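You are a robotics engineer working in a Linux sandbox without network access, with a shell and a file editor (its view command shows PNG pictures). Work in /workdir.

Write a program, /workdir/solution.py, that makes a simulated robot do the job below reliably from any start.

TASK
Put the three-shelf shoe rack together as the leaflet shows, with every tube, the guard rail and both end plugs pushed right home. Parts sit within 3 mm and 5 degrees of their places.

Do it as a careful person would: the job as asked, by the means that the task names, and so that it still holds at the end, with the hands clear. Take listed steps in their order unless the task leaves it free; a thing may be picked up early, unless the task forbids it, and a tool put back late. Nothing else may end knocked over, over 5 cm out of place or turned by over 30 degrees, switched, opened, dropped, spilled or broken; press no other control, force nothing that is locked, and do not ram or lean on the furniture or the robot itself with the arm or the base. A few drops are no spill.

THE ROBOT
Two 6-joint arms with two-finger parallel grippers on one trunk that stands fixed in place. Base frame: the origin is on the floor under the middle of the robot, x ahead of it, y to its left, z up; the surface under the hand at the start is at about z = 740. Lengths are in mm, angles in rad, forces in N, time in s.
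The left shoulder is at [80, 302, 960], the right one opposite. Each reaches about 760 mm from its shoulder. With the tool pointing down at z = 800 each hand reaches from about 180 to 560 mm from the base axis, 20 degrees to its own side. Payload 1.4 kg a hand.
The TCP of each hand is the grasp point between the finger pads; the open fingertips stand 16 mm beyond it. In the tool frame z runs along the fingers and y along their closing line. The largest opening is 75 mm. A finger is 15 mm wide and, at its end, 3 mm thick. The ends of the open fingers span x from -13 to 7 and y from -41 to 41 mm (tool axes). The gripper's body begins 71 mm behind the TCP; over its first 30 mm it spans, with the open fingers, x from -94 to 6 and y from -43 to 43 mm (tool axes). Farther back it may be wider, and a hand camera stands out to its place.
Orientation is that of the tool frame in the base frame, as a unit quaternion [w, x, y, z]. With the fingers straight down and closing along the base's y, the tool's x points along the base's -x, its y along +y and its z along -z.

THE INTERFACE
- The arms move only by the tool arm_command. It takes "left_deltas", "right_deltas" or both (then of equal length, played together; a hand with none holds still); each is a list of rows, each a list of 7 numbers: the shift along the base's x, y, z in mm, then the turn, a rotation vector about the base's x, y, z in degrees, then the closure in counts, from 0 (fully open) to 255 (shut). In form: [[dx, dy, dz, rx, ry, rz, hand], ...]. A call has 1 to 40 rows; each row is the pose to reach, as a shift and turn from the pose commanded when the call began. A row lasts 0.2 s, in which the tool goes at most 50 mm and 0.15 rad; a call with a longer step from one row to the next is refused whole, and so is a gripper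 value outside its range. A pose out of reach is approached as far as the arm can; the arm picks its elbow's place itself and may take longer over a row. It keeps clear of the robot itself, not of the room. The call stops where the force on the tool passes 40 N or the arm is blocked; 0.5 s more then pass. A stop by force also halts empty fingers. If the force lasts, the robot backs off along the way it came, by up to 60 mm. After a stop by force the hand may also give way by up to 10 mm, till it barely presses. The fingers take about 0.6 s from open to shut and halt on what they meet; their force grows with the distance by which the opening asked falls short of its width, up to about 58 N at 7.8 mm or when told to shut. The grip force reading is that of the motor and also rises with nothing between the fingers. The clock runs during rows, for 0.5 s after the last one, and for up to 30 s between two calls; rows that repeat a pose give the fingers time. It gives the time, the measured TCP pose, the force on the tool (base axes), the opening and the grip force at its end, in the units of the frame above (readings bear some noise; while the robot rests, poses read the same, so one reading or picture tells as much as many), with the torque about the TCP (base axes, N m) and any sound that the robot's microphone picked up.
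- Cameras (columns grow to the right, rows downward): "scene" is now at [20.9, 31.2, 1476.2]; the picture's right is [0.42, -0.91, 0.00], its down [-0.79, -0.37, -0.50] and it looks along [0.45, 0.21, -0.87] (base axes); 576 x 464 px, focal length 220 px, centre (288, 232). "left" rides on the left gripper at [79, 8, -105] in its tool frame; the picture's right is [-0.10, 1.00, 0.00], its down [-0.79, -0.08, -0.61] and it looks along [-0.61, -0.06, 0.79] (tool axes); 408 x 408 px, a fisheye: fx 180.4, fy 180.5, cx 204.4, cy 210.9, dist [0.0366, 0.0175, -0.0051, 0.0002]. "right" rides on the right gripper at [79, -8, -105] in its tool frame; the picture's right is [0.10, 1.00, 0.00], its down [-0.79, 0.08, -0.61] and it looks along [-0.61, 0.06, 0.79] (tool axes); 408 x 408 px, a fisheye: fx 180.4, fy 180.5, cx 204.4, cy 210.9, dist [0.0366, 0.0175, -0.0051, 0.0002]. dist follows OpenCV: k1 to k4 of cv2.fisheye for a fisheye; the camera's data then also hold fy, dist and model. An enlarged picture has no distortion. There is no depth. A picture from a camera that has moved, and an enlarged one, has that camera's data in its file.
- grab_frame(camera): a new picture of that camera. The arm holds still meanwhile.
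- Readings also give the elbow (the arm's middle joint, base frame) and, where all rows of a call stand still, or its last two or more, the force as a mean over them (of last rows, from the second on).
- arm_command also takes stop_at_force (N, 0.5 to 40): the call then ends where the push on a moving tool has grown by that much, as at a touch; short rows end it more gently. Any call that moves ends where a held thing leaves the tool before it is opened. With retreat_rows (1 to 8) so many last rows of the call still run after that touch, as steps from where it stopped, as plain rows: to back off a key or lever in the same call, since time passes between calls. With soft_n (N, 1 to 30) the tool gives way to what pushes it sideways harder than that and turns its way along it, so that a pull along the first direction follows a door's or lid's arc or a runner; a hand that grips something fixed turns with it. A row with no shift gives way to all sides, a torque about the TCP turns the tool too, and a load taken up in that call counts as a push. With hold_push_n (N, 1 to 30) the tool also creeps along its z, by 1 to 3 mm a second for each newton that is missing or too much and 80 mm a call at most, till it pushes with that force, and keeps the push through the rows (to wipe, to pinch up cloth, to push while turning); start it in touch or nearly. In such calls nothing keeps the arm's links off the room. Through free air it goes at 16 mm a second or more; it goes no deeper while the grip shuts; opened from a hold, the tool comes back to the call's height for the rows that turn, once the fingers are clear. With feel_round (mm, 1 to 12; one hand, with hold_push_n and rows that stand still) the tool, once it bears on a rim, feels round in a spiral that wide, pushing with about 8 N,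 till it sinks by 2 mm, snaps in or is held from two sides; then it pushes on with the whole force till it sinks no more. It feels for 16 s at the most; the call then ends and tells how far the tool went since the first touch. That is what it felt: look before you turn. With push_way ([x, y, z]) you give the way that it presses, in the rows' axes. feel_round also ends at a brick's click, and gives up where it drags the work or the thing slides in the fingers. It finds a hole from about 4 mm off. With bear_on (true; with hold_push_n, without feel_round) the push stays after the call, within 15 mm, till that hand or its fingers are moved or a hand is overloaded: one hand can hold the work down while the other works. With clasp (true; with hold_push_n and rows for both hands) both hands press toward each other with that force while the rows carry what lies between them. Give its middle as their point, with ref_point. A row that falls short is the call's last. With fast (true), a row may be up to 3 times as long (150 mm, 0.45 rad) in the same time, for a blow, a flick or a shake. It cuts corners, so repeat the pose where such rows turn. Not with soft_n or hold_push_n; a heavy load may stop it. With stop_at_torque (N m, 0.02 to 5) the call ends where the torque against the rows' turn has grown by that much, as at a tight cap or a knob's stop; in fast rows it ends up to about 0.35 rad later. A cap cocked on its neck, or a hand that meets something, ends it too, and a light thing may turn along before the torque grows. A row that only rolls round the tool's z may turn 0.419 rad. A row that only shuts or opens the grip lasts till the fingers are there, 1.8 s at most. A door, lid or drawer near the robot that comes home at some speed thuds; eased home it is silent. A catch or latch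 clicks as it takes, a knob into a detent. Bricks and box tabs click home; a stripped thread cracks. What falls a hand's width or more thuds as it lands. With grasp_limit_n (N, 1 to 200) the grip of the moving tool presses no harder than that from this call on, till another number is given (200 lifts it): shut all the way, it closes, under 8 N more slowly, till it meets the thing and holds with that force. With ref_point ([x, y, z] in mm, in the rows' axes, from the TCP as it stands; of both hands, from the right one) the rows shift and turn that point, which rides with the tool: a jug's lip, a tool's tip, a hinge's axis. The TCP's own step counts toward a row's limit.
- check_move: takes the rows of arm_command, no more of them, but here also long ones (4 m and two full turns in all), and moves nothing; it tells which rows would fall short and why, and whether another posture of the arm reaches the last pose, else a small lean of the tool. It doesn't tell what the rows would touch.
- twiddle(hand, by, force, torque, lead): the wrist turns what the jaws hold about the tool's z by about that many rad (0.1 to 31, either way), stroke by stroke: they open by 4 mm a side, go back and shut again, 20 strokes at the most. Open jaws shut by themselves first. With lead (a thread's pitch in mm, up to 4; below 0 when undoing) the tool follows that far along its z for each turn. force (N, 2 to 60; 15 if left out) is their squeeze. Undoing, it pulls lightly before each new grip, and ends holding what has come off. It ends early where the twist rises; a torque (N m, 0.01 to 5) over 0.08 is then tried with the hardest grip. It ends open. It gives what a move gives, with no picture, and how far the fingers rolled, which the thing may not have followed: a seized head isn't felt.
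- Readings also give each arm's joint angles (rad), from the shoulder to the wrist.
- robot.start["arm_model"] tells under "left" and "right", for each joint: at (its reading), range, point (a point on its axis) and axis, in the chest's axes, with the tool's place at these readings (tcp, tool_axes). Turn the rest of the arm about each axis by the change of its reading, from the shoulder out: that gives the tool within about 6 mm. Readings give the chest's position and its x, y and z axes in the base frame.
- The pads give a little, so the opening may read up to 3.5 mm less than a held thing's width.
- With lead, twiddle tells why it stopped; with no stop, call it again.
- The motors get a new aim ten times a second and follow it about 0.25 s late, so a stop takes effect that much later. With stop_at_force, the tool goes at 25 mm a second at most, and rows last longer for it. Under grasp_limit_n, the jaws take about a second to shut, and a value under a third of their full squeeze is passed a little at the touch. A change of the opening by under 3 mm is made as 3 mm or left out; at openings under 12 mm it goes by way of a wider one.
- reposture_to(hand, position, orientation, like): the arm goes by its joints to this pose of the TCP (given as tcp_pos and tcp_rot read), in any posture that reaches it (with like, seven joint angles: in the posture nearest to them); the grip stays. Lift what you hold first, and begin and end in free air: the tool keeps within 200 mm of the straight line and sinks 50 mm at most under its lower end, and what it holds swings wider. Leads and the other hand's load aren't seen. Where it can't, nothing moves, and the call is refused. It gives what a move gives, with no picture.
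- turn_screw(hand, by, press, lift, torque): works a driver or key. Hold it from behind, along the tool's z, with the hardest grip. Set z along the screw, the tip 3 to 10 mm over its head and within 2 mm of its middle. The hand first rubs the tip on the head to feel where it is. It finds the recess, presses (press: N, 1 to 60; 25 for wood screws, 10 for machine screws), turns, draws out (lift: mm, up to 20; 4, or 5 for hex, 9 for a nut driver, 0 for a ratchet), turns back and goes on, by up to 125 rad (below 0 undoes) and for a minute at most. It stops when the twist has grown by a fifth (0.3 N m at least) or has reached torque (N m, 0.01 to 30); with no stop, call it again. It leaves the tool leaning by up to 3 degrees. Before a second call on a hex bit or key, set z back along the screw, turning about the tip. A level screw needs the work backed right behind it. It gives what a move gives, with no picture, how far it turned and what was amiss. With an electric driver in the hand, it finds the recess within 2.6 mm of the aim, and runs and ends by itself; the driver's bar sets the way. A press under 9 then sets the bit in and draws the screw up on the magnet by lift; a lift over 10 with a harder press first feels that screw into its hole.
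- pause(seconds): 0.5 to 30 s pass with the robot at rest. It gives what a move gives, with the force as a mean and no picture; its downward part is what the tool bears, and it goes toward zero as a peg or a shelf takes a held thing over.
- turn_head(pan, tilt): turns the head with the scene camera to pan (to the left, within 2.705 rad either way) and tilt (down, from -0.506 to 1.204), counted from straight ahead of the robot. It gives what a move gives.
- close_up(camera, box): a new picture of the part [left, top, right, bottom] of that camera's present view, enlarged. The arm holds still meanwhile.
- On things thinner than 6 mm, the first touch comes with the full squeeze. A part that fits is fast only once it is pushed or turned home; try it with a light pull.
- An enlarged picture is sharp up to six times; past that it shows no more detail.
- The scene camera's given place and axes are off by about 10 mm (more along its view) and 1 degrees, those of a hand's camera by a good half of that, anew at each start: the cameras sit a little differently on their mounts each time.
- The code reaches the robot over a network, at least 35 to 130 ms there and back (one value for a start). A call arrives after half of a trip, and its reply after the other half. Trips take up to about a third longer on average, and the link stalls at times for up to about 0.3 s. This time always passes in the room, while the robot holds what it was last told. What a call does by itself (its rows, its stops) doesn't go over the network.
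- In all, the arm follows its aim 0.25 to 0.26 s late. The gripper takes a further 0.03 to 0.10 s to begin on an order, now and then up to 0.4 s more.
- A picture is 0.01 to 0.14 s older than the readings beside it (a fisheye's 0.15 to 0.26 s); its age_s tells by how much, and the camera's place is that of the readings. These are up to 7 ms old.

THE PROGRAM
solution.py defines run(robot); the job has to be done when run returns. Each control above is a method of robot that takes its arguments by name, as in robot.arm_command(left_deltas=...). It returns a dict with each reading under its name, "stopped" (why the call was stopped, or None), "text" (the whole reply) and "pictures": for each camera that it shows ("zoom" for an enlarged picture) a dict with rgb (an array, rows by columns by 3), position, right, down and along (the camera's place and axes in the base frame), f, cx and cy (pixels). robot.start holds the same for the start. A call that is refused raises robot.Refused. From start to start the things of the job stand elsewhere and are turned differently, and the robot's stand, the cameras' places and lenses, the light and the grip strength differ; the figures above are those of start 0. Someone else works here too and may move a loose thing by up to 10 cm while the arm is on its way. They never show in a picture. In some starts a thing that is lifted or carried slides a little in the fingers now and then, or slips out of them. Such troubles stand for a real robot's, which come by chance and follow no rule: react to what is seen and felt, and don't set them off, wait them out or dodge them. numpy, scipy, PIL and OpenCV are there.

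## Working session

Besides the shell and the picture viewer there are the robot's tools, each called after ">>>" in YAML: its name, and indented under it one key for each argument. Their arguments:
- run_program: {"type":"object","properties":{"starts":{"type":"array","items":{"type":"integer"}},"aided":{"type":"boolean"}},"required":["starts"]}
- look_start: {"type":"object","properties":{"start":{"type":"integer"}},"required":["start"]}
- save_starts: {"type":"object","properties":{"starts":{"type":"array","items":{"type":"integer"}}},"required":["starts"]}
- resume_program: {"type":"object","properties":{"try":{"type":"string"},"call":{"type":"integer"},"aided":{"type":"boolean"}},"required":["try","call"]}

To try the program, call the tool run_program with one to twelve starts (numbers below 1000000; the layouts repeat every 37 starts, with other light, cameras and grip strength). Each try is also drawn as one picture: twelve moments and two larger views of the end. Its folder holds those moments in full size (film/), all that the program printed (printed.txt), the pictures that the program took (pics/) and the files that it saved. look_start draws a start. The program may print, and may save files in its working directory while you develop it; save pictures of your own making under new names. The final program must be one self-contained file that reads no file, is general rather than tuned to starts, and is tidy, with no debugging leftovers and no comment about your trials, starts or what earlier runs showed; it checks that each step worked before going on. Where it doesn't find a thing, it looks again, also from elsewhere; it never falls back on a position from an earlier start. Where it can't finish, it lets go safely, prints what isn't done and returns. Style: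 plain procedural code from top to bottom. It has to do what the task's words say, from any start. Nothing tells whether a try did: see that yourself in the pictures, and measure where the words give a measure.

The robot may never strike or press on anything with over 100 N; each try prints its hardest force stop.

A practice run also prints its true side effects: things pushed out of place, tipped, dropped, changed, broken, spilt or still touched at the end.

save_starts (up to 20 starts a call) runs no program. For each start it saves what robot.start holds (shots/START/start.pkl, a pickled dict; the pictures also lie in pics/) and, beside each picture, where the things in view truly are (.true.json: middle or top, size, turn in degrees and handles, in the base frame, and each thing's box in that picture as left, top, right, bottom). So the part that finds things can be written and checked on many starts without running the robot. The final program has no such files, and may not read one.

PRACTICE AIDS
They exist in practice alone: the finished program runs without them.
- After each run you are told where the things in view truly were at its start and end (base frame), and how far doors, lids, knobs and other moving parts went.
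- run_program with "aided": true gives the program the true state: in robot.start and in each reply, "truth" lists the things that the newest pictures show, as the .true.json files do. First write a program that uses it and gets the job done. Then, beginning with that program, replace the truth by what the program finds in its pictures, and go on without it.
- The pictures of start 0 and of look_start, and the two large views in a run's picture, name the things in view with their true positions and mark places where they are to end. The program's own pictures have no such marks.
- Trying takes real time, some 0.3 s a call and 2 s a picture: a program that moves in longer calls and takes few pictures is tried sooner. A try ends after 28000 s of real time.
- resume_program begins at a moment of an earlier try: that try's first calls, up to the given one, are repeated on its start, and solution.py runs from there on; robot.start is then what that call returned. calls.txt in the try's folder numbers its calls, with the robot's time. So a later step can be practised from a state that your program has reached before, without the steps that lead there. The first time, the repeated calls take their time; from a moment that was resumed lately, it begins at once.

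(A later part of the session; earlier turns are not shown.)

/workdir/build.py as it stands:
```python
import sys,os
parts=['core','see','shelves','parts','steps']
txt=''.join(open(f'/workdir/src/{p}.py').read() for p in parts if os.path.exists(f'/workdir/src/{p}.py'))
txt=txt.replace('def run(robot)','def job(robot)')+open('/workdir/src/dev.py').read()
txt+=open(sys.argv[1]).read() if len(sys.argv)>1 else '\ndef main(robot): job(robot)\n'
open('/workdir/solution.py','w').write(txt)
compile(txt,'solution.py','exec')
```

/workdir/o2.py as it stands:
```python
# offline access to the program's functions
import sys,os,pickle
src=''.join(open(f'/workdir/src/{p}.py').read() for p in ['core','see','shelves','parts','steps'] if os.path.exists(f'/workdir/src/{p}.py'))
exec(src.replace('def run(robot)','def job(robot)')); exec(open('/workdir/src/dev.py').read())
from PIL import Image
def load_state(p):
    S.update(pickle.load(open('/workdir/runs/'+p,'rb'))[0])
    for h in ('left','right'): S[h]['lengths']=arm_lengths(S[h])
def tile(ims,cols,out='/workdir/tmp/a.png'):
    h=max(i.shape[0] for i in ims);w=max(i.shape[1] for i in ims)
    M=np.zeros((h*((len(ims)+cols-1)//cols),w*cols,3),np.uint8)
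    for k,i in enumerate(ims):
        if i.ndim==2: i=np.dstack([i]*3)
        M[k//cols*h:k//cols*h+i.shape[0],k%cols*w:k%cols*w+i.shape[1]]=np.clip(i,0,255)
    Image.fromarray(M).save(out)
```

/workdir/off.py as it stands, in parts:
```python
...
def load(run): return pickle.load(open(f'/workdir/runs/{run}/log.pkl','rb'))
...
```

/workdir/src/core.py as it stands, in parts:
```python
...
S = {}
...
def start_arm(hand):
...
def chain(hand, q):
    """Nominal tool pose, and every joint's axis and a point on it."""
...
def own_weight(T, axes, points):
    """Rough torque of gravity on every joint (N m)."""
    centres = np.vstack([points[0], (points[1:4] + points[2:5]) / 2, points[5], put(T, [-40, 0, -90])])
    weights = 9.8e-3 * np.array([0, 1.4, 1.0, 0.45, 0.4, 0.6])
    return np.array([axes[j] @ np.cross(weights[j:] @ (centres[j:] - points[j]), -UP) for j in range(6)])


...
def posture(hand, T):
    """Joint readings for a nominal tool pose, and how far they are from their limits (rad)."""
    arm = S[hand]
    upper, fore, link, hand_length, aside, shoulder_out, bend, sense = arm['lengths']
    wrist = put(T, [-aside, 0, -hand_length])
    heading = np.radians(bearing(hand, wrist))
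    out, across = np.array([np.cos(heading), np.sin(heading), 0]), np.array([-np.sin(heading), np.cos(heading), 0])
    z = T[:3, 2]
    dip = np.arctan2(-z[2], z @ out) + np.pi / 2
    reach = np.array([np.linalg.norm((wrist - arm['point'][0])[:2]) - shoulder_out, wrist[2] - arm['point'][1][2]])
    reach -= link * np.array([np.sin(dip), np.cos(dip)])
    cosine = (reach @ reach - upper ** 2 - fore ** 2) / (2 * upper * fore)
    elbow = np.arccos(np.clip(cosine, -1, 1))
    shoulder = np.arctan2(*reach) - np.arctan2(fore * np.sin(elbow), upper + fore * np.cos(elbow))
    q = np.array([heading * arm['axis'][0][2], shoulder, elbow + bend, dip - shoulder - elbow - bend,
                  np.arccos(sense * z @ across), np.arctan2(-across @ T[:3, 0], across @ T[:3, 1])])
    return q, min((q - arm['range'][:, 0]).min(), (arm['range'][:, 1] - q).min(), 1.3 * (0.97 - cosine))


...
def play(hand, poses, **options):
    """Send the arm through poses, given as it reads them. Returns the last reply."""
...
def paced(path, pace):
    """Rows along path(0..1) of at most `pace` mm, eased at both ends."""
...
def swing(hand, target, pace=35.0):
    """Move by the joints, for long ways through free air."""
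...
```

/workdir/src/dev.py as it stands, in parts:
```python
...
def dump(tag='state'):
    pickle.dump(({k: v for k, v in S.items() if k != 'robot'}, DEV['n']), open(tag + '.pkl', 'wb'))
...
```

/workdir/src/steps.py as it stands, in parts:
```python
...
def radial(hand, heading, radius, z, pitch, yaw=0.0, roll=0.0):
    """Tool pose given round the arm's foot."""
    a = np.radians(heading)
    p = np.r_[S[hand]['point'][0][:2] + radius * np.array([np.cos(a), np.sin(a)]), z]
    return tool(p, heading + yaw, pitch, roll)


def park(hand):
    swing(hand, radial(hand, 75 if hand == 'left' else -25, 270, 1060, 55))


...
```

```bash
cd /workdir && sed -i 's/np.arctan2(-across @ T\[:3, 0\], across @ T\[:3, 1\])/np.arctan2(sense * across @ T[:3, 0], across @ T[:3, 1])/' src/core.py && cat > e11.py <<'E'
def main(robot):
    S['robot'] = robot; S['lenses'] = robot.start['pictures']
    for h in ('left', 'right'): start_arm(h)
    park('right'); rng = np.random.default_rng(0); out = []
    for h, poses in (('left', [(0, 330, 1050, 55), (10, 500, 1020, 40), (-10, 660, 1000, 20), (20, 600, 1180, 10)]), ('right', [(20, 450, 1000, 50)])):
        for P in poses:
            swing(h, radial(h, *P)); qc = posture(h, S[h]['command'])[0]
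            for k in range(14):
                size = (0.06, 0.03, 0.012, 0.012, 0.006, 0.006, 0.006)[k % 7]
                d = size * rng.choice([-1, 1], 6) * rng.uniform(0.5, 1, 6) if k % 7 < 4 else d
                q0 = S[h]['q']; a = qc; qc = qc + d
                poses_ = paced(lambda s: chain(h, a + s * d)[0], 15)
                play(h, poses_ + poses_[-1:]); out.append((h, P, q0, a, S[h]['q'], qc, own_weight(*chain(h, qc))))
        park(h)
    pickle.dump(out, open('fr.pkl', 'wb'))
E
python3 build.py e11.py
```

```text
(no output)
```

>>> run_program:
  starts: [1,7]
  aided: true

```text
start 1: the program ran to its end; ended at 110 s after 78 calls; force stops 0; side effects: none; picture: runs/022_start1/film.png
truly, at the start (base frame, mm): printed rack shelf middle [595.0, 340.0, 759.0], turned -90.0 degrees; printed rack shelf middle [500.0, 750.0, 759.0], turned 0.0 degrees; printed rack shelf middle [500.0, -70.0, 759.0], turned 0.0 degrees; upright rack tube middle [359.0, 294.0, 833.0], turned -90.0 degrees; upright rack tube middle [359.0, 243.0, 833.0], turned -90.0 degrees; upright rack tube middle [359.0, 191.0, 833.0], turned -90.0 degrees; upright rack tube middle [359.0, 138.0, 833.0], turned -90.0 degrees; upright rack tube middle [415.0, 294.0, 833.0], turned -90.0 degrees; upright rack tube middle [415.0, 242.0, 833.0], turned -90.0 degrees; upright rack tube middle [415.0, 191.0, 833.0], turned -90.0 degrees; upright rack tube middle [415.0, 138.0, 833.0], turned -90.0 degrees; stiff rack panel middle [309.0, 465.0, 812.0], turned -90.0 degrees; stiff rack panel middle [346.0, 465.0, 812.0], turned -90.0 degrees; stiff rack panel middle [383.0, 465.0, 812.0], turned -90.0 degrees; stiff rack panel middle [420.0, 465.0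, 812.0], turned -90.0 degrees; rack end plug middle [309.0, 260.0, 766.0], turned -90.0 degrees
truly, at the end (base frame, mm): printed rack shelf middle [595.0, 340.0, 759.0], turned -90.0 degrees; printed rack shelf middle [500.0, 750.0, 759.0], turned 0.0 degrees; printed rack shelf middle [500.0, -70.0, 759.0], turned 0.0 degrees; upright rack tube middle [359.0, 294.0, 833.0], turned -90.0 degrees; upright rack tube middle [359.0, 243.0, 833.0], turned -90.0 degrees; upright rack tube middle [359.0, 191.0, 833.0], turned -90.0 degrees; upright rack tube middle [359.0, 138.0, 833.0], turned -90.0 degrees; upright rack tube middle [415.0, 294.0, 833.0], turned -90.0 degrees; upright rack tube middle [415.0, 242.0, 833.0], turned -90.0 degrees; upright rack tube middle [415.0, 191.0, 833.0], turned -90.0 degrees; upright rack tube middle [415.0, 138.0, 833.0], turned -90.0 degrees; stiff rack panel middle [309.0, 465.0, 812.0], turned -90.0 degrees; stiff rack panel middle [346.0, 465.0, 812.0], turned -90.0 degrees; stiff rack panel middle [383.0, 465.0, 812.0], turned -90.0 degrees; stiff rack panel middle [420.0, 465.0, 812.0], turned -90.0 degrees; rack end plug middle [309.0, 260.0, 766.0], turned -90.0 degrees

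start 7: the program ran to its end; ended at 116 s after 78 calls; force stops 0; side effects: none; picture: runs/022_start7/film.png
truly, at the start (base frame, mm): printed rack shelf middle [645.0, 340.0, 759.0], turned -90.0 degrees; printed rack shelf middle [550.0, 750.0, 759.0], turned 0.0 degrees; printed rack shelf middle [550.0, -70.0, 759.0], turned 0.0 degrees; upright rack tube middle [409.0, 294.0, 833.0], turned -90.0 degrees; upright rack tube middle [409.0, 243.0, 833.0], turned -90.0 degrees; upright rack tube middle [409.0, 191.0, 833.0], turned -90.0 degrees; upright rack tube middle [409.0, 138.0, 833.0], turned -90.0 degrees; upright rack tube middle [465.0, 294.0, 833.0], turned -90.0 degrees; upright rack tube middle [465.0, 242.0, 833.0], turned -90.0 degrees; upright rack tube middle [465.0, 191.0, 833.0], turned -90.0 degrees; upright rack tube middle [465.0, 138.0, 833.0], turned -90.0 degrees; stiff rack panel middle [359.0, 465.0, 812.0], turned -90.0 degrees; stiff rack panel middle [396.0, 465.0, 812.0], turned -90.0 degrees; stiff rack panel middle [433.0, 465.0, 812.0], turned -90.0 degrees; stiff rack panel middle [470.0, 465.0, 812.0], turned -90.0 degrees; rack end plug middle [359.0, 260.0, 766.0], turned -90.0 degrees
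truly, at the end (base frame, mm): printed rack shelf middle [645.0, 340.0, 759.0], turned -90.0 degrees; printed rack shelf middle [550.0, 750.0, 759.0], turned 0.0 degrees; printed rack shelf middle [550.0, -70.0, 759.0], turned 0.0 degrees; upright rack tube middle [409.0, 294.0, 833.0], turned -90.0 degrees; upright rack tube middle [409.0, 243.0, 833.0], turned -90.0 degrees; upright rack tube middle [409.0, 191.0, 833.0], turned -90.0 degrees; upright rack tube middle [409.0, 138.0, 833.0], turned -90.0 degrees; upright rack tube middle [465.0, 294.0, 833.0], turned -90.0 degrees; upright rack tube middle [465.0, 242.0, 833.0], turned -90.0 degrees; upright rack tube middle [465.0, 191.0, 833.0], turned -90.0 degrees; upright rack tube middle [465.0, 138.0, 833.0], turned -90.0 degrees; stiff rack panel middle [359.0, 465.0, 812.0], turned -90.0 degrees; stiff rack panel middle [396.0, 465.0, 812.0], turned -90.0 degrees; stiff rack panel middle [433.0, 465.0, 812.0], turned -90.0 degrees; stiff rack panel middle [470.0, 465.0, 812.0], turned -90.0 degrees; rack end plug middle [359.0, 180.0, 766.0], turned -90.0 degrees
```

```bash
cd /workdir && cat > tmp/r.py <<'E'
exec(open('/workdir/o2.py').read())
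np.set_printoptions(precision=1,linewidth=200)
for run in ('022_start1','022_start7'):
    o=pickle.load(open(f'runs/{run}/fr.pkl','rb'))
    for P in dict.fromkeys((e[0],e[1]) for e in o):
        E=[e for e in o if (e[0],e[1])==P]
        mv=np.array([e[4]-e[2] for e in E])*1000; lag=np.array([e[5]-e[4] for e in E])*1000
        f=lambda m,j:(np.mean(lag[m[:,j],j]),np.std(lag[m[:,j],j])) if m[:,j].any() else (np.nan,np.nan)
        up=np.array([f(mv>2.5,j) for j in range(6)]); dn=np.array([f(mv<-2.5,j) for j in range(6)])
        print(run[-6:],P,'half',(up[:,0]-dn[:,0])/2,'mid',(up[:,0]+dn[:,0])/2,'sd',(up[:,1]+dn[:,1])/2,'load',E[0][6][1:4])
E=[e for e in o if e[1][1]==660]
for e in E: print('cmd',(e[5]-e[3])*1000,'mv',(e[4]-e[2])*1000,'lag',(e[5]-e[4])*1000)
E
python3 tmp/r.py
```

```text
start1 ('left', (0, 330, 1050, 55)) half [1.9 2.9 3.7 4.  4.5 3.8] mid [ 0.3  1.7 -4.8  3.8 -1.7 -0.1] sd [1.6 2.4 1.6 2.  2.6 1.4] load [4.9 5.6 0.8]
start1 ('left', (10, 500, 1020, 40)) half [1.4 5.2 0.8 3.8 2.5 3.4] mid [-0.7 -0.8 -2.3 -1.7  0.4  0.5] sd [0.8 2.8 2.2 2.7 2.  2.7] load [7.9 6.  1.2]
start1 ('left', (-10, 660, 1000, 20)) half [2.  7.6 0.6 1.7 2.8 2.2] mid [-0.1 -0.7 -0.  -0.1  0.2  0.2] sd [0.9 1.7 1.8 2.  2.6 1.5] load [11.5  6.3  1.4]
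start1 ('left', (20, 600, 1180, 10)) half [2.1 5.8 2.1 2.1 2.6 4.7] mid [-0.6  2.4 -5.5  2.3 -1.4 -1.5] sd [0.5 2.8 2.7 1.8 2.2 1.6] load [9.9 6.2 1.5]
start1 ('right', (20, 450, 1000, 50)) half [1.2 5.7 3.6 2.3 5.6 4.1] mid [-0.4  0.3 -2.8  0.9 -1.  -1. ] sd [1.9 1.4 2.2 2.6 2.5 2. ] load [7.8 5.7 0.9]
start7 ('left', (0, 330, 1050, 55)) half [1.3 3.5 1.1 1.5 4.2 4.7] mid [ 1.2  1.2 -4.8  2.2  1.1 -0.2] sd [1.  2.4 3.2 3.  2.2 2.6] load [4.9 5.6 0.8]
start7 ('left', (10, 500, 1020, 40)) half [2.  4.  3.1 2.3 3.9 3.9] mid [-0.4 -0.6 -3.8  2.4  0.2 -0.1] sd [1.2 2.4 2.8 4.7 1.6 1.6] load [7.9 6.  1.2]
start7 ('left', (-10, 660, 1000, 20)) half [1.6 7.9 2.5 0.8 5.8 2.8] mid [ 0.1 -0.3 -4.2  2.1 -0.2 -0.7] sd [1.6 1.3 3.5 4.3 2.1 1.6] load [11.5  6.3  1.4]
start7 ('left', (20, 600, 1180, 10)) half [2.6 7.4 3.  1.9 3.7 5.1] mid [-0.7  2.  -6.3  4.6  0.1 -0.5] sd [1.1 2.6 5.5 4.5 2.8 2. ] load [9.9 6.2 1.5]
start7 ('right', (20, 450, 1000, 50)) half [1.8 5.8 2.8 3.3 4.5 4.3] mid [ 0.2 -0.6  1.1 -1.6 -0.3 -2.4] sd [1.5 1.9 3.8 2.8 3.2 1.1] load [7.8 5.7 0.9]
cmd [ 54.7 -42.5 -54.9  30.3  41.  -32.4] mv [ 54.4 -26.  -55.7  22.2  43.9 -30. ] lag [ 2.4 -9.8 -4.7  7.6  1.7 -2.1]
cmd [-29.2  16.9  28.  -15.9  20.7  21.4] mv [-25.8  -1.5  35.3 -14.9  14.   16. ] lag [ -1.    8.6 -12.1   6.5   8.4   3.4]
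cmd [ -7.9  -7.6 -11.2  11.3   9.1   8.1] mv [ -7.8  -1.7 -14.6  13.7   9.2   8.9] lag [-1.   2.7 -8.6  4.1  8.3  2.5]
cmd [ 11.3  10.9  10.  -11.8 -11.6 -10.5] mv [  7.9   2.    7.7 -13.7  -0.2  -4.9] lag [ 2.4 11.6 -6.3  6.1 -3.  -3.1]
cmd [ 11.3  10.9  10.  -11.8 -11.6 -10.5] mv [16.3 13.1  8.4 -7.3 -5.8 -9. ] lag [-2.7  9.4 -4.7  1.6 -8.7 -4.5]
cmd [ 11.3  10.9  10.  -11.8 -11.6 -10.5] mv [  9.1  14.2   3.2  -6.9 -15.  -11. ] lag [-0.5  6.1  2.1 -3.3 -5.3 -4. ]
cmd [ 11.3  10.9  10.  -11.8 -11.6 -10.5] mv [  8.7   8.6  10.5 -12.3 -12.9  -7. ] lag [ 2.1  8.3  1.6 -2.7 -3.9 -7.5]
cmd [ 50.1  51.4  35.  -41.9  57.3 -46.8] mv [ 49.6  51.3  43.5 -52.7  48.9 -54. ] lag [ 2.6  8.5 -6.9  8.1  4.5 -0.4]
cmd [ 22.9  16.3  29.7 -23.6  15.1  26.6] mv [ 20.7  19.6  21.2 -14.   14.1  26. ] lag [ 4.7  5.2  1.6 -1.5  5.6  0.2]
cmd [  7.1  10.    7.2   9.5   9.6 -11.8] mv [ 9.4  6.7  3.7 10.9  9.1 -8. ] lag [ 2.4  8.6  5.1 -2.9  6.1 -3.5]
cmd [ -7.1  -8.3   6.4 -10.4   6.5   8.4] mv [-4.6  0.4  7.  -9.1  6.9  3. ] lag [-0.1 -0.1  4.4 -4.2  5.7  1.8]
cmd [ -7.1  -8.3   6.4 -10.4   6.5   8.4] mv [ -5.2  -2.4  11.9 -14.    5.1   7. ] lag [-1.9 -6.  -1.1 -0.6  7.2  3.2]
cmd [ -7.1  -8.3   6.4 -10.4   6.5   8.4] mv [-7.6 -6.4  0.7 -1.6  7.2  9. ] lag [-1.4 -7.9  4.6 -9.3  6.5  2.6]
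cmd [ -7.1  -8.3   6.4 -10.4   6.5   8.4] mv [ -4.9  -9.3  13.5 -22.3  10.7  10.1] lag [-3.5 -6.9 -2.5  2.6  2.3  0.9]
```

```bash
cd /workdir
python3 - <<'E'
import json,glob,numpy as np
np.set_printoptions(precision=0,suppress=True,linewidth=200)
for k in range(20):
    T={}
    for f in glob.glob(f'shots/{k}/pics/*.true.json'):
        for t in json.load(open(f))['things']: T[(t['name'],tuple(t['centre']))]=t
    g=lambda n:[t for t in T.values() if n in t['name']]
    tb=np.array([t['centre'][:2] for t in g('tube')]); 
    pn=sorted((t['centre'][0],t['centre'][1],t['yaw'],t['tilt']) for t in g('panel'))
    sh=sorted((t['centre'][1],t['centre'][0],t['yaw']) for t in g('shelf'))
    print(k,'sh',' '.join(f'{x:.0f},{y:.0f},{a:.0f}' for y,x,a in sh),'| tb',len(tb),tb.min(0),tb.max(0),set(t['tilt'] for t in g('tube')),'| pn',' '.join(f'{x:.0f},{y:.0f},{a:.0f},{t}' for x,y,a,t in pn),'|',[(t['centre'][:2],t['tilt']) for t in g('rail')],[t['centre'][:2] for t in g('plug')], set(t['name'] for t in T.values() if not any(w in t['name'] for w in ('tube','panel','shelf','rail','plug'))))
E
```

```text
0 sh 500,-70,0 596,337,-91 506,748,-1 | tb 8 [359. 138.] [415. 294.] {2} | pn 309,465,-90,0 346,465,-90,0 383,465,-90,0 420,465,-90,0 | [] [[309.0, 260.0]] set()
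1 sh 500,-70,0 595,340,-90 500,750,0 | tb 8 [359. 138.] [415. 294.] {2} | pn 309,465,-90,0 346,465,-90,0 383,465,-90,0 420,465,-90,0 | [] [[309.0, 260.0]] set()
2 sh 500,-70,0 595,340,-90 528,770,6 | tb 8 [359. 138.] [415. 294.] {2} | pn 309,465,-90,0 346,465,-90,0 383,465,-90,0 420,465,-90,0 | [] [[309.0, 260.0]] set()
3 sh 500,-70,0 606,352,-88 496,759,2 | tb 8 [359. 138.] [415. 294.] {2} | pn 309,465,-90,0 346,465,-90,0 383,465,-90,0 420,465,-90,0 | [] [[309.0, 260.0]] set()
4 sh 476,-50,0 595,340,-90 500,750,0 | tb 8 [364. 148.] [421. 304.] {2} | pn 311,474,-89,0 348,474,-89,0 385,475,-89,0 422,475,-89,0 | [] [[314.0, 269.0]] set()
5 sh 500,-70,0 604,359,-86 482,762,4 | tb 8 [358. 140.] [419. 298.] {2} | pn 318,470,-92,0 355,468,-92,0 392,467,-92,0 429,466,-92,0 | [] [[312.0, 265.0]] set()
6 sh 499,-60,0 595,340,-90 500,750,0 | tb 8 [359. 138.] [415. 294.] {2} | pn 309,465,-90,0 346,465,-90,0 383,465,-90,0 420,465,-90,0 | [] [[309.0, 260.0]] set()
7 sh 550,-70,0 645,340,-90 550,750,0 | tb 8 [409. 138.] [465. 294.] {2} | pn 359,465,-90,0 396,465,-90,0 433,465,-90,0 470,465,-90,0 | [] [[359.0, 260.0]] set()
8 sh 410,-70,0 501,358,-88 400,750,0 | tb 8 [259. 147.] [317. 304.] {2} | pn 213,475,-91,0 250,476,-91,0 287,474,-91,0 324,474,-91,0 | [] [[210.0, 270.0]] set()
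9 sh 500,-70,0 596,332,-92 515,746,-2 | tb 8 [360. 128.] [417. 285.] {2} | pn 312,456,-90,0 349,455,-90,0 386,455,-90,0 423,455,-90,0 | [] [[311.0, 251.0]] set()
10 sh 523,-65,0 603,349,-90 511,759,0 | tb 8 [359. 138.] [415. 294.] {2} | pn 309,465,-90,0 346,465,-90,0 383,465,-90,0 420,465,-90,0 | [] [[309.0, 260.0]] set()
11 sh 500,-70,0 604,341,-88 496,748,2 | tb 8 [359. 138.] [415. 294.] {2} | pn 309,465,-90,0 346,465,-90,0 383,465,-90,0 420,465,-90,0 | [] [[309.0, 260.0]] set()
12 sh 536,-66,-1 664,364,-88 555,771,2 | tb 8 [408. 134.] [467. 291.] {2} | pn 365,463,-91,0 402,462,-91,0 439,461,-91,0 476,461,-91,0 | [] [[361.0, 258.0]] set()
13 sh 491,-70,0 618,348,-92 535,761,-2 | tb 8 [359. 138.] [415. 294.] {2} | pn 309,465,-90,0 346,465,-90,0 383,465,-90,0 420,465,-90,0 | [] [[309.0, 260.0]] set()
14 sh 490,-65,2 613,347,-89 513,755,1 | tb 8 [361. 145.] [420. 303.] {2} | pn 318,474,-91,0 355,473,-91,0 392,473,-91,0 429,472,-91,0 | [] [[313.0, 269.0]] set()
15 sh 500,-70,0 595,340,-90 500,750,0 | tb 8 [359. 138.] [415. 294.] {2} | pn 309,465,-90,0 346,465,-90,0 383,465,-90,0 420,465,-90,0 | [] [[309.0, 260.0]] set()
16 sh 452,-65,0 551,353,-93 479,768,-3 | tb 8 [309. 138.] [365. 294.] {2} | pn 261,465,-85,8 296,465,-90,0 333,465,-90,0 370,465,-90,0 | [] [[259.0, 260.0]] set()
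17 sh 475,-60,0 605,354,-92 526,767,-2 | tb 8 [359. 138.] [415. 294.] {2} | pn 309,465,-90,0 346,465,-90,0 383,465,-90,0 420,465,-90,0 | [] [[309.0, 260.0]] set()
18 sh 500,-70,0 598,349,-91 510,760,-1 | tb 8 [359. 138.] [415. 294.] {2} | pn 309,465,-90,0 346,465,-90,0 383,465,-90,0 420,465,-90,0 | [] [[309.0, 260.0]] set()
19 sh 500,-70,0 615,331,-90 521,741,0 | tb 8 [365. 128.] [421. 284.] {2} | pn 314,455,-90,0 351,455,-90,0 388,455,-90,0 425,455,-90,0 | [] [[315.0, 250.0]] set()
```

```bash
cd /workdir; ls; ls runs | tail -20; wc -l src/*; cat src/core.py
```

```text
build.py
cal1.py
cal2.py
cal3.py
cal4.py
cal5.py
cal6.py
e1.py
e10.py
e11.py
e2.py
e3.py
e4.py
e5.py
e6.py
e7.py
e8.py
e9.py
kin.py
lib0.py
mont.py
o2.py
off.py
pics
runs
shots
solution.py
src
start0
tmp
vis.py
006_start1
006_start7
006_start8
007_start1
008_start1
009_start1
010_start1
011_start1
012_start1
013_start1
014_start1
015_start1
016_start1
017_start1
018_start1
019_start1
020_start1
021_start1
022_start1
022_start7
  349 src/core.py
   66 src/dev.py
  266 src/see.py
  120 src/shelves.py
   45 src/steps.py
  846 total
import cv2
import numpy as np
from scipy.optimize import least_squares
from scipy.spatial.transform import Rotation

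# Lengths are in mm. Poses are 4x4 matrices in the table frame, which is the
# base frame as the scene camera sees it, levelled on the shelves.
JOINTS = [0, 1, 3, 4, 5, 6]
UP = np.array([0.0, 0.0, 1.0])
FULL_OPEN = 75.0

S = {}


class Failed(Exception):
    """A step cannot be finished."""


# ---------------------------------------------------------------- geometry

def turn(v):
    return cv2.Rodrigues(np.array(v, float))[0]


def turn_vector(R):
    return Rotation.from_matrix(R).as_rotvec()


def rigid(R=np.eye(3), p=(0, 0, 0)):
    T = np.eye(4)
    T[:3, :3], T[:3, 3] = R, p
    return T


def shift(x=0.0, y=0.0, z=0.0):
    return rigid(p=(x, y, z))


def flat(x, y, z, yaw):
    return rigid(turn([0, 0, yaw]), (x, y, z))


def inv(T):
    return rigid(T[:3, :3].T, -T[:3, :3].T @ T[:3, 3])


def put(T, P):
    return np.asarray(P, float) @ T[:3, :3].T + T[:3, 3]


def nudge(x):
    return rigid(turn(x[3:6]), x[:3])


def twist(T):
    return np.r_[T[:3, 3], turn_vector(T[:3, :3])]


def about(point, v):
    R = turn(v)
    return rigid(R, point - R @ point)


def unit(v):
    return np.asarray(v, float) / np.linalg.norm(v)


def yaw_of(T):
    return np.arctan2(T[1, 0], T[0, 0])


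def tool(p, yaw, pitch, roll=0.0):
    """Tool pose with the fingers heading `yaw`, dipping by `pitch` (degrees)."""
    a, b = np.radians([yaw, pitch])
    z = np.array([np.cos(b) * np.cos(a), np.cos(b) * np.sin(a), -np.sin(b)])
    y = np.array([-np.sin(a), np.cos(a), 0.0])
    return rigid(np.c_[np.cross(y, z), y, z] @ turn([0, 0, np.radians(roll)]), p)


def blend(A, B, s):
    R = turn(s * turn_vector(B[:3, :3] @ A[:3, :3].T)) @ A[:3, :3]
    return rigid(R, A[:3, 3] + s * (B[:3, 3] - A[:3, 3]))


def gap_between(A, B):
    return np.r_[B[:3, 3] - A[:3, 3], turn_vector(B[:3, :3] @ A[:3, :3].T)]


# ---------------------------------------------------------------- the arms
# Each arm carries an error model that is learned from its camera's pictures:
# joint offsets, sag, play, a passing joint error, its foot and its camera mount.

OFFSET, SAG, PLAY, PASSING, FOOT, MOUNT = (slice(6 * k, 6 * k + 6) for k in range(6))
STIFFNESS = np.array([80.0, 80.0, 80.0, 10.0, 10.0, 10.0])
PASSING_SIZE = np.radians([0.05, 0.06, 0.08, 0.12, 0.12, 0.12])


def start_arm(hand):
    model = S['robot'].start['arm_model'][hand]
    size = np.r_[np.radians([1, 1, 1.5, 2, 2, 2, 0, 0.04, 0.08, 0.4, 0.4, 0.4, 0.08, 0, 0, 0, 0.06, 0.03]),
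                 PASSING_SIZE, 12, 12, 6, np.radians([0.5, 0.5, 1]), 6, 6, 6, np.radians([0.5, 0.5, 0.5])]
    arm = dict(axis=np.array([unit(model['axis'][k]) for k in JOINTS]),
               point=np.array(model['point'])[JOINTS] + S['robot'].start['chest position'],
               at=np.array(model['at'])[JOINTS], range=np.array(model['range'])[JOINTS],
               tcp=rigid(Rotation.from_matrix(np.array(model['tool_axes']).T).as_matrix(),
                         np.add(model['tcp'], S['robot'].start['chest position'])),
               x=np.zeros(36), cov=np.diag(size ** 2), way=np.zeros(6), closure=0, q=None)
    arm['x'][PLAY] = np.radians([-0.07, 0, 0, 0, -0.05, -0.02])
    arm['lengths'] = arm_lengths(arm)
    S[hand] = arm
    read_arm(hand, S['robot'].start)
    arm['command'] = chain(hand, arm['q'])[0]
    arm['mount'] = inv(arm['command']) @ camera_pose(S['robot'].start['pictures'][hand])


def arm_lengths(arm):
    foot, shoulder, elbow, wrist, yaw_point, roll_point = arm['point']
    upper, fore = elbow - shoulder, wrist - elbow
    bend = arm['at'][2] - np.arccos(unit(upper) @ unit(fore))
    link = np.linalg.norm(np.cross(yaw_point - wrist, arm['axis'][4]))
    centre = put(inv(arm['tcp']), yaw_point + arm['axis'][4] * ((roll_point - yaw_point) @ arm['axis'][4]))
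    sense = np.sign(arm['axis'][4] @ np.cross(arm['axis'][3], arm['tcp'][:3, 2]))
    return (np.linalg.norm(upper), np.linalg.norm(fore), link, -centre[2], -centre[0],
            np.linalg.norm((shoulder - foot)[:2]), bend, sense)


def chain(hand, q):
    """Nominal tool pose, and every joint's axis and a point on it."""
    arm, T, axes, points = S[hand], np.eye(4), [], []
    for axis, point, angle in zip(arm['axis'], arm['point'], q - arm['at']):
        axes.append(T[:3, :3] @ axis)
        points.append(put(T, point))
        T = T @ about(point, axis * angle)
    return T @ arm['tcp'], np.array(axes), np.array(points)


def jacobian(T, axes, points):
    return np.c_[np.cross(axes, T[:3, 3] - points), axes].T


def own_weight(T, axes, points):
    """Rough torque of gravity on every joint (N m)."""
    centres = np.vstack([points[0], (points[1:4] + points[2:5]) / 2, points[5], put(T, [-40, 0, -90])])
    weights = 9.8e-3 * np.array([0, 1.4, 1.0, 0.45, 0.4, 0.6])
    return np.array([axes[j] @ np.cross(weights[j:] @ (centres[j:] - points[j]), -UP) for j in range(6)])


def true_chain(hand, q):
    arm = S[hand]
    x = arm['x']
    load = own_weight(*chain(hand, q)) - [0, 7, 5.5, 1, 0, 0]
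    T, axes, points = chain(hand, q + x[OFFSET] + x[SAG] * load + x[PLAY] * arm['way'] + x[PASSING])
    foot = shift(*x[FOOT][:3]) @ about(arm['point'][0], x[FOOT][3:])
    return foot @ T, axes @ foot[:3, :3].T, put(foot, points), load


def read_arm(hand, reply):
    arm = S[hand]
    q = np.array(reply[hand + '_joint angles'])[JOINTS]
    T, axes, points = chain(hand, q)
    J = jacobian(T, axes, points)[:3]
    q = q + J.T @ np.linalg.solve(J @ J.T + 400 ** 2 * np.eye(3), reply[hand + '_tcp_pos'] - T[:3, 3])
    if arm['q'] is not None:
        step = q - arm['q']
        step *= np.abs(step) > 0.0008
        arm['way'] = np.clip(arm['way'] + step / 0.0015, -1, 1)
        keep = np.ones(36)
        keep[PASSING] = np.exp(-np.abs(step).max() / 0.25)
        arm['x'] *= keep
        arm['cov'] *= np.outer(keep, keep)
        arm['cov'][PASSING, PASSING] += np.diag((1 - keep[PASSING] ** 2 + 0.01) * PASSING_SIZE ** 2)
    arm.update(q=q, gap=reply[hand + '_finger_gap'], force=np.array(reply[hand + '_contact_force']))


def where(hand):
    """Best guess of the tool's true pose."""
    return true_chain(hand, S[hand]['q'])[0]


def camera_of(hand):
    return where(hand) @ S[hand]['mount'] @ nudge(S[hand]['x'][MOUNT])


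def camera_slopes(hand):
    """How the camera's pose, in its own axes, follows the arm's error model."""
    arm, C = S[hand], camera_of(hand)
    _, axes, points, load = true_chain(hand, arm['q'])
    own = np.kron(np.eye(2), C[:3, :3].T)
    J = own @ jacobian(C, axes, points)
    foot = own @ np.c_[np.eye(6)[:, :3], jacobian(C, np.eye(3), arm['point'][[0, 0, 0]])]
    return np.c_[J, J * load, J * arm['way'], J, foot, np.eye(6)]


def learn_arm(hand, seen, spread):
    """Kalman update of the error model from a camera pose that was measured."""
    arm, H = S[hand], camera_slopes(hand)
    K = arm['cov'] @ H.T @ np.linalg.inv(H @ arm['cov'] @ H.T + spread)
    arm['x'] = arm['x'] + K @ twist(inv(camera_of(hand)) @ seen)
    arm['cov'] = arm['cov'] - K @ H @ arm['cov']
    arm['cov'] = (arm['cov'] + arm['cov'].T) / 2


def bearing(hand, p):
    """Direction of a point from the arm's foot (degrees)."""
    d = np.asarray(p)[:2] - S[hand]['point'][0][:2]
    return np.degrees(np.arctan2(d[1], d[0]))


def posture(hand, T):
    """Joint readings for a nominal tool pose, and how far they are from their limits (rad)."""
    arm = S[hand]
    upper, fore, link, hand_length, aside, shoulder_out, bend, sense = arm['lengths']
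    wrist = put(T, [-aside, 0, -hand_length])
    heading = np.radians(bearing(hand, wrist))
    out, across = np.array([np.cos(heading), np.sin(heading), 0]), np.array([-np.sin(heading), np.cos(heading), 0])
    z = T[:3, 2]
    dip = np.arctan2(-z[2], z @ out) + np.pi / 2
    reach = np.array([np.linalg.norm((wrist - arm['point'][0])[:2]) - shoulder_out, wrist[2] - arm['point'][1][2]])
    reach -= link * np.array([np.sin(dip), np.cos(dip)])
    cosine = (reach @ reach - upper ** 2 - fore ** 2) / (2 * upper * fore)
    elbow = np.arccos(np.clip(cosine, -1, 1))
    shoulder = np.arctan2(*reach) - np.arctan2(fore * np.sin(elbow), upper + fore * np.cos(elbow))
    q = np.array([heading * arm['axis'][0][2], shoulder, elbow + bend, dip - shoulder - elbow - bend,
                  np.arccos(sense * z @ across), np.arctan2(sense * across @ T[:3, 0], across @ T[:3, 1])])
    return q, min((q - arm['range'][:, 0]).min(), (arm['range'][:, 1] - q).min(), 1.3 * (0.97 - cosine))


def joints_for(hand, target):
    """Joint readings that bring the true tool to `target`, and their margin."""
    T = target
    for _ in range(4):
        q, margin = posture(hand, T)
        T = chain(hand, q)[0] @ inv(true_chain(hand, q)[0]) @ target
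    return q, margin


def as_read(hand, target):
    q, margin = joints_for(hand, target)
    if margin < -0.03:
        raise Failed(f'the {hand} hand cannot reach {np.round(target[:3, 3])}')
    return chain(hand, q)[0], q


def call(name, **arguments):
    reply = getattr(S['robot'], name)(**arguments)
    record(name, arguments, reply)  # DEV
    if 'left_tcp_pos' in reply:
        for hand in ('left', 'right'):
            read_arm(hand, reply)
    return reply


def play(hand, poses, **options):
    """Send the arm through poses, given as it reads them. Returns the last reply."""
    arm = S[hand]
    for first in range(0, len(poses), 40):
        part = poses[first:first + 40]
        steps = [gap_between(arm['command'], T) for T in part]
        rows = [[*map(float, s[:3]), *map(float, np.degrees(s[3:])), arm['closure']] for s in steps]
        reply = call('arm_command', **{hand + '_deltas': rows}, **options)
        arm['command'] = part[-1]
        if reply['stopped'] or 'out of reach' in reply['text']:
            arm['command'] = chain(hand, arm['q'])[0]
            reply['stopped'] = reply['stopped'] or 'out of reach'
            break
    return reply


def paced(path, pace):
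    """Rows along path(0..1) of at most `pace` mm, eased at both ends."""
    s = np.linspace(0, 1, 21)
    poses = [path(v) for v in s]
    steps = np.array([gap_between(A, B) for A, B in zip(poses, poses[1:])])
    cost = np.maximum(np.linalg.norm(steps[:, :3], axis=1) / pace, np.linalg.norm(steps[:, 3:], axis=1) / (pace / 320))
    done = np.r_[0, np.cumsum(cost + 1e-9)]
    count = int(np.ceil(done[-1]))
    share = np.minimum(np.minimum(np.arange(1, count + 3), np.arange(count + 2, 0, -1)) / 3, 1)
    if count < 3:
        share = np.ones(2 * count - 1)
    share = np.cumsum(np.r_[share, share[-1:]] if count >= 3 else share)
    return [path(v) for v in np.interp(share / share[-1] * done[-1], done, s)]


def line(hand, target, pace=25.0, rest=1, **options):
    """Straight move of the true tool to `target`."""
    start, end = S[hand]['command'], as_read(hand, target)[0]
    return play(hand, paced(lambda s: blend(start, end, s), pace) + [end] * rest, **options)


def swing(hand, target, pace=35.0):
    """Move by the joints, for long ways through free air."""
    first, last = S[hand]['q'], as_read(hand, target)[1]
    lag = gap_between(chain(hand, first)[0], S[hand]['command'])

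    def path(s):
        T = chain(hand, first + s * (last - first))[0]
        return rigid(turn((1 - s) * lag[3:]) @ T[:3, :3], T[:3, 3] + (1 - s) * lag[:3])
    return play(hand, paced(path, pace) + [path(1)])


def step(hand, move, pace=12.0, rest=1, **options):
    """Add a small motion of the table frame to the command."""
    now = where(hand)
    start = S[hand]['command']
    read = chain(hand, S[hand]['q'])[0]
    change = gap_between(read, read @ inv(now) @ move @ now)
    end = rigid(turn(change[3:]) @ start[:3, :3], start[:3, 3] + change[:3])
    return play(hand, paced(lambda s: blend(start, end, s), pace) + [end] * rest, **options)


def settle(hand, target, point=(0, 0, 0), within=(0.6, 1.5), tries=6):
    """Work against friction till `point` of the tool is where `target` has it."""
    for _ in range(tries):
        now = where(hand)
        error = put(target, point) - put(now, point)
        lean = gap_between(now, target)[3:]
        if np.linalg.norm(error[:2]) < within[0] and abs(error[2]) < within[1] and np.linalg.norm(lean) < 0.012:
            break
        lean *= 0.7 * (np.linalg.norm(lean) > 0.006)
        step(hand, shift(*(0.85 * error)) @ about(put(now, point), lean))
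    return put(target, point) - put(where(hand), point)


def lean_on(hand, q, force, point=None, pace=20.0, rest=2, **options):
    """Command the joints so far beyond `q` that the tool presses with `force` at `point`."""
    T, axes, points = chain(hand, q)
    at = T if point is None else T @ shift(*point)
    last = q + jacobian(at, axes, points)[:3].T @ force / 1000 / STIFFNESS
    first = posture(hand, S[hand]['command'])[0]
    poses = paced(lambda s: chain(hand, first + s * (last - first))[0], pace)
    return play(hand, poses + poses[-1:] * rest, **options)


def pulse(hand, q, force, point=None, pace=30.0, hold=3, keep=0.1):
    """One firm push from the joint readings `q`, eased off again within the call."""
    T, axes, points = chain(hand, q)
    at = T if point is None else T @ shift(*point)
    give = jacobian(at, axes, points)[:3].T @ force / 1000 / STIFFNESS
    first = posture(hand, S[hand]['command'])[0]
    rise = paced(lambda s: chain(hand, first + s * (q + give - first))[0], pace)
    fall = paced(lambda s: chain(hand, q + (1 - s * (1 - keep)) * give)[0], pace)
    return play(hand, rise + rise[-1:] * hold + fall + fall[-1:] * 2)


def fingers(hand, opening, rows=3, **options):
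    S[hand]['closure'] = int(round(255 * (1 - opening / FULL_OPEN)))
    play(hand, [S[hand]['command']] * rows, **options)
    return S[hand]['gap']
```

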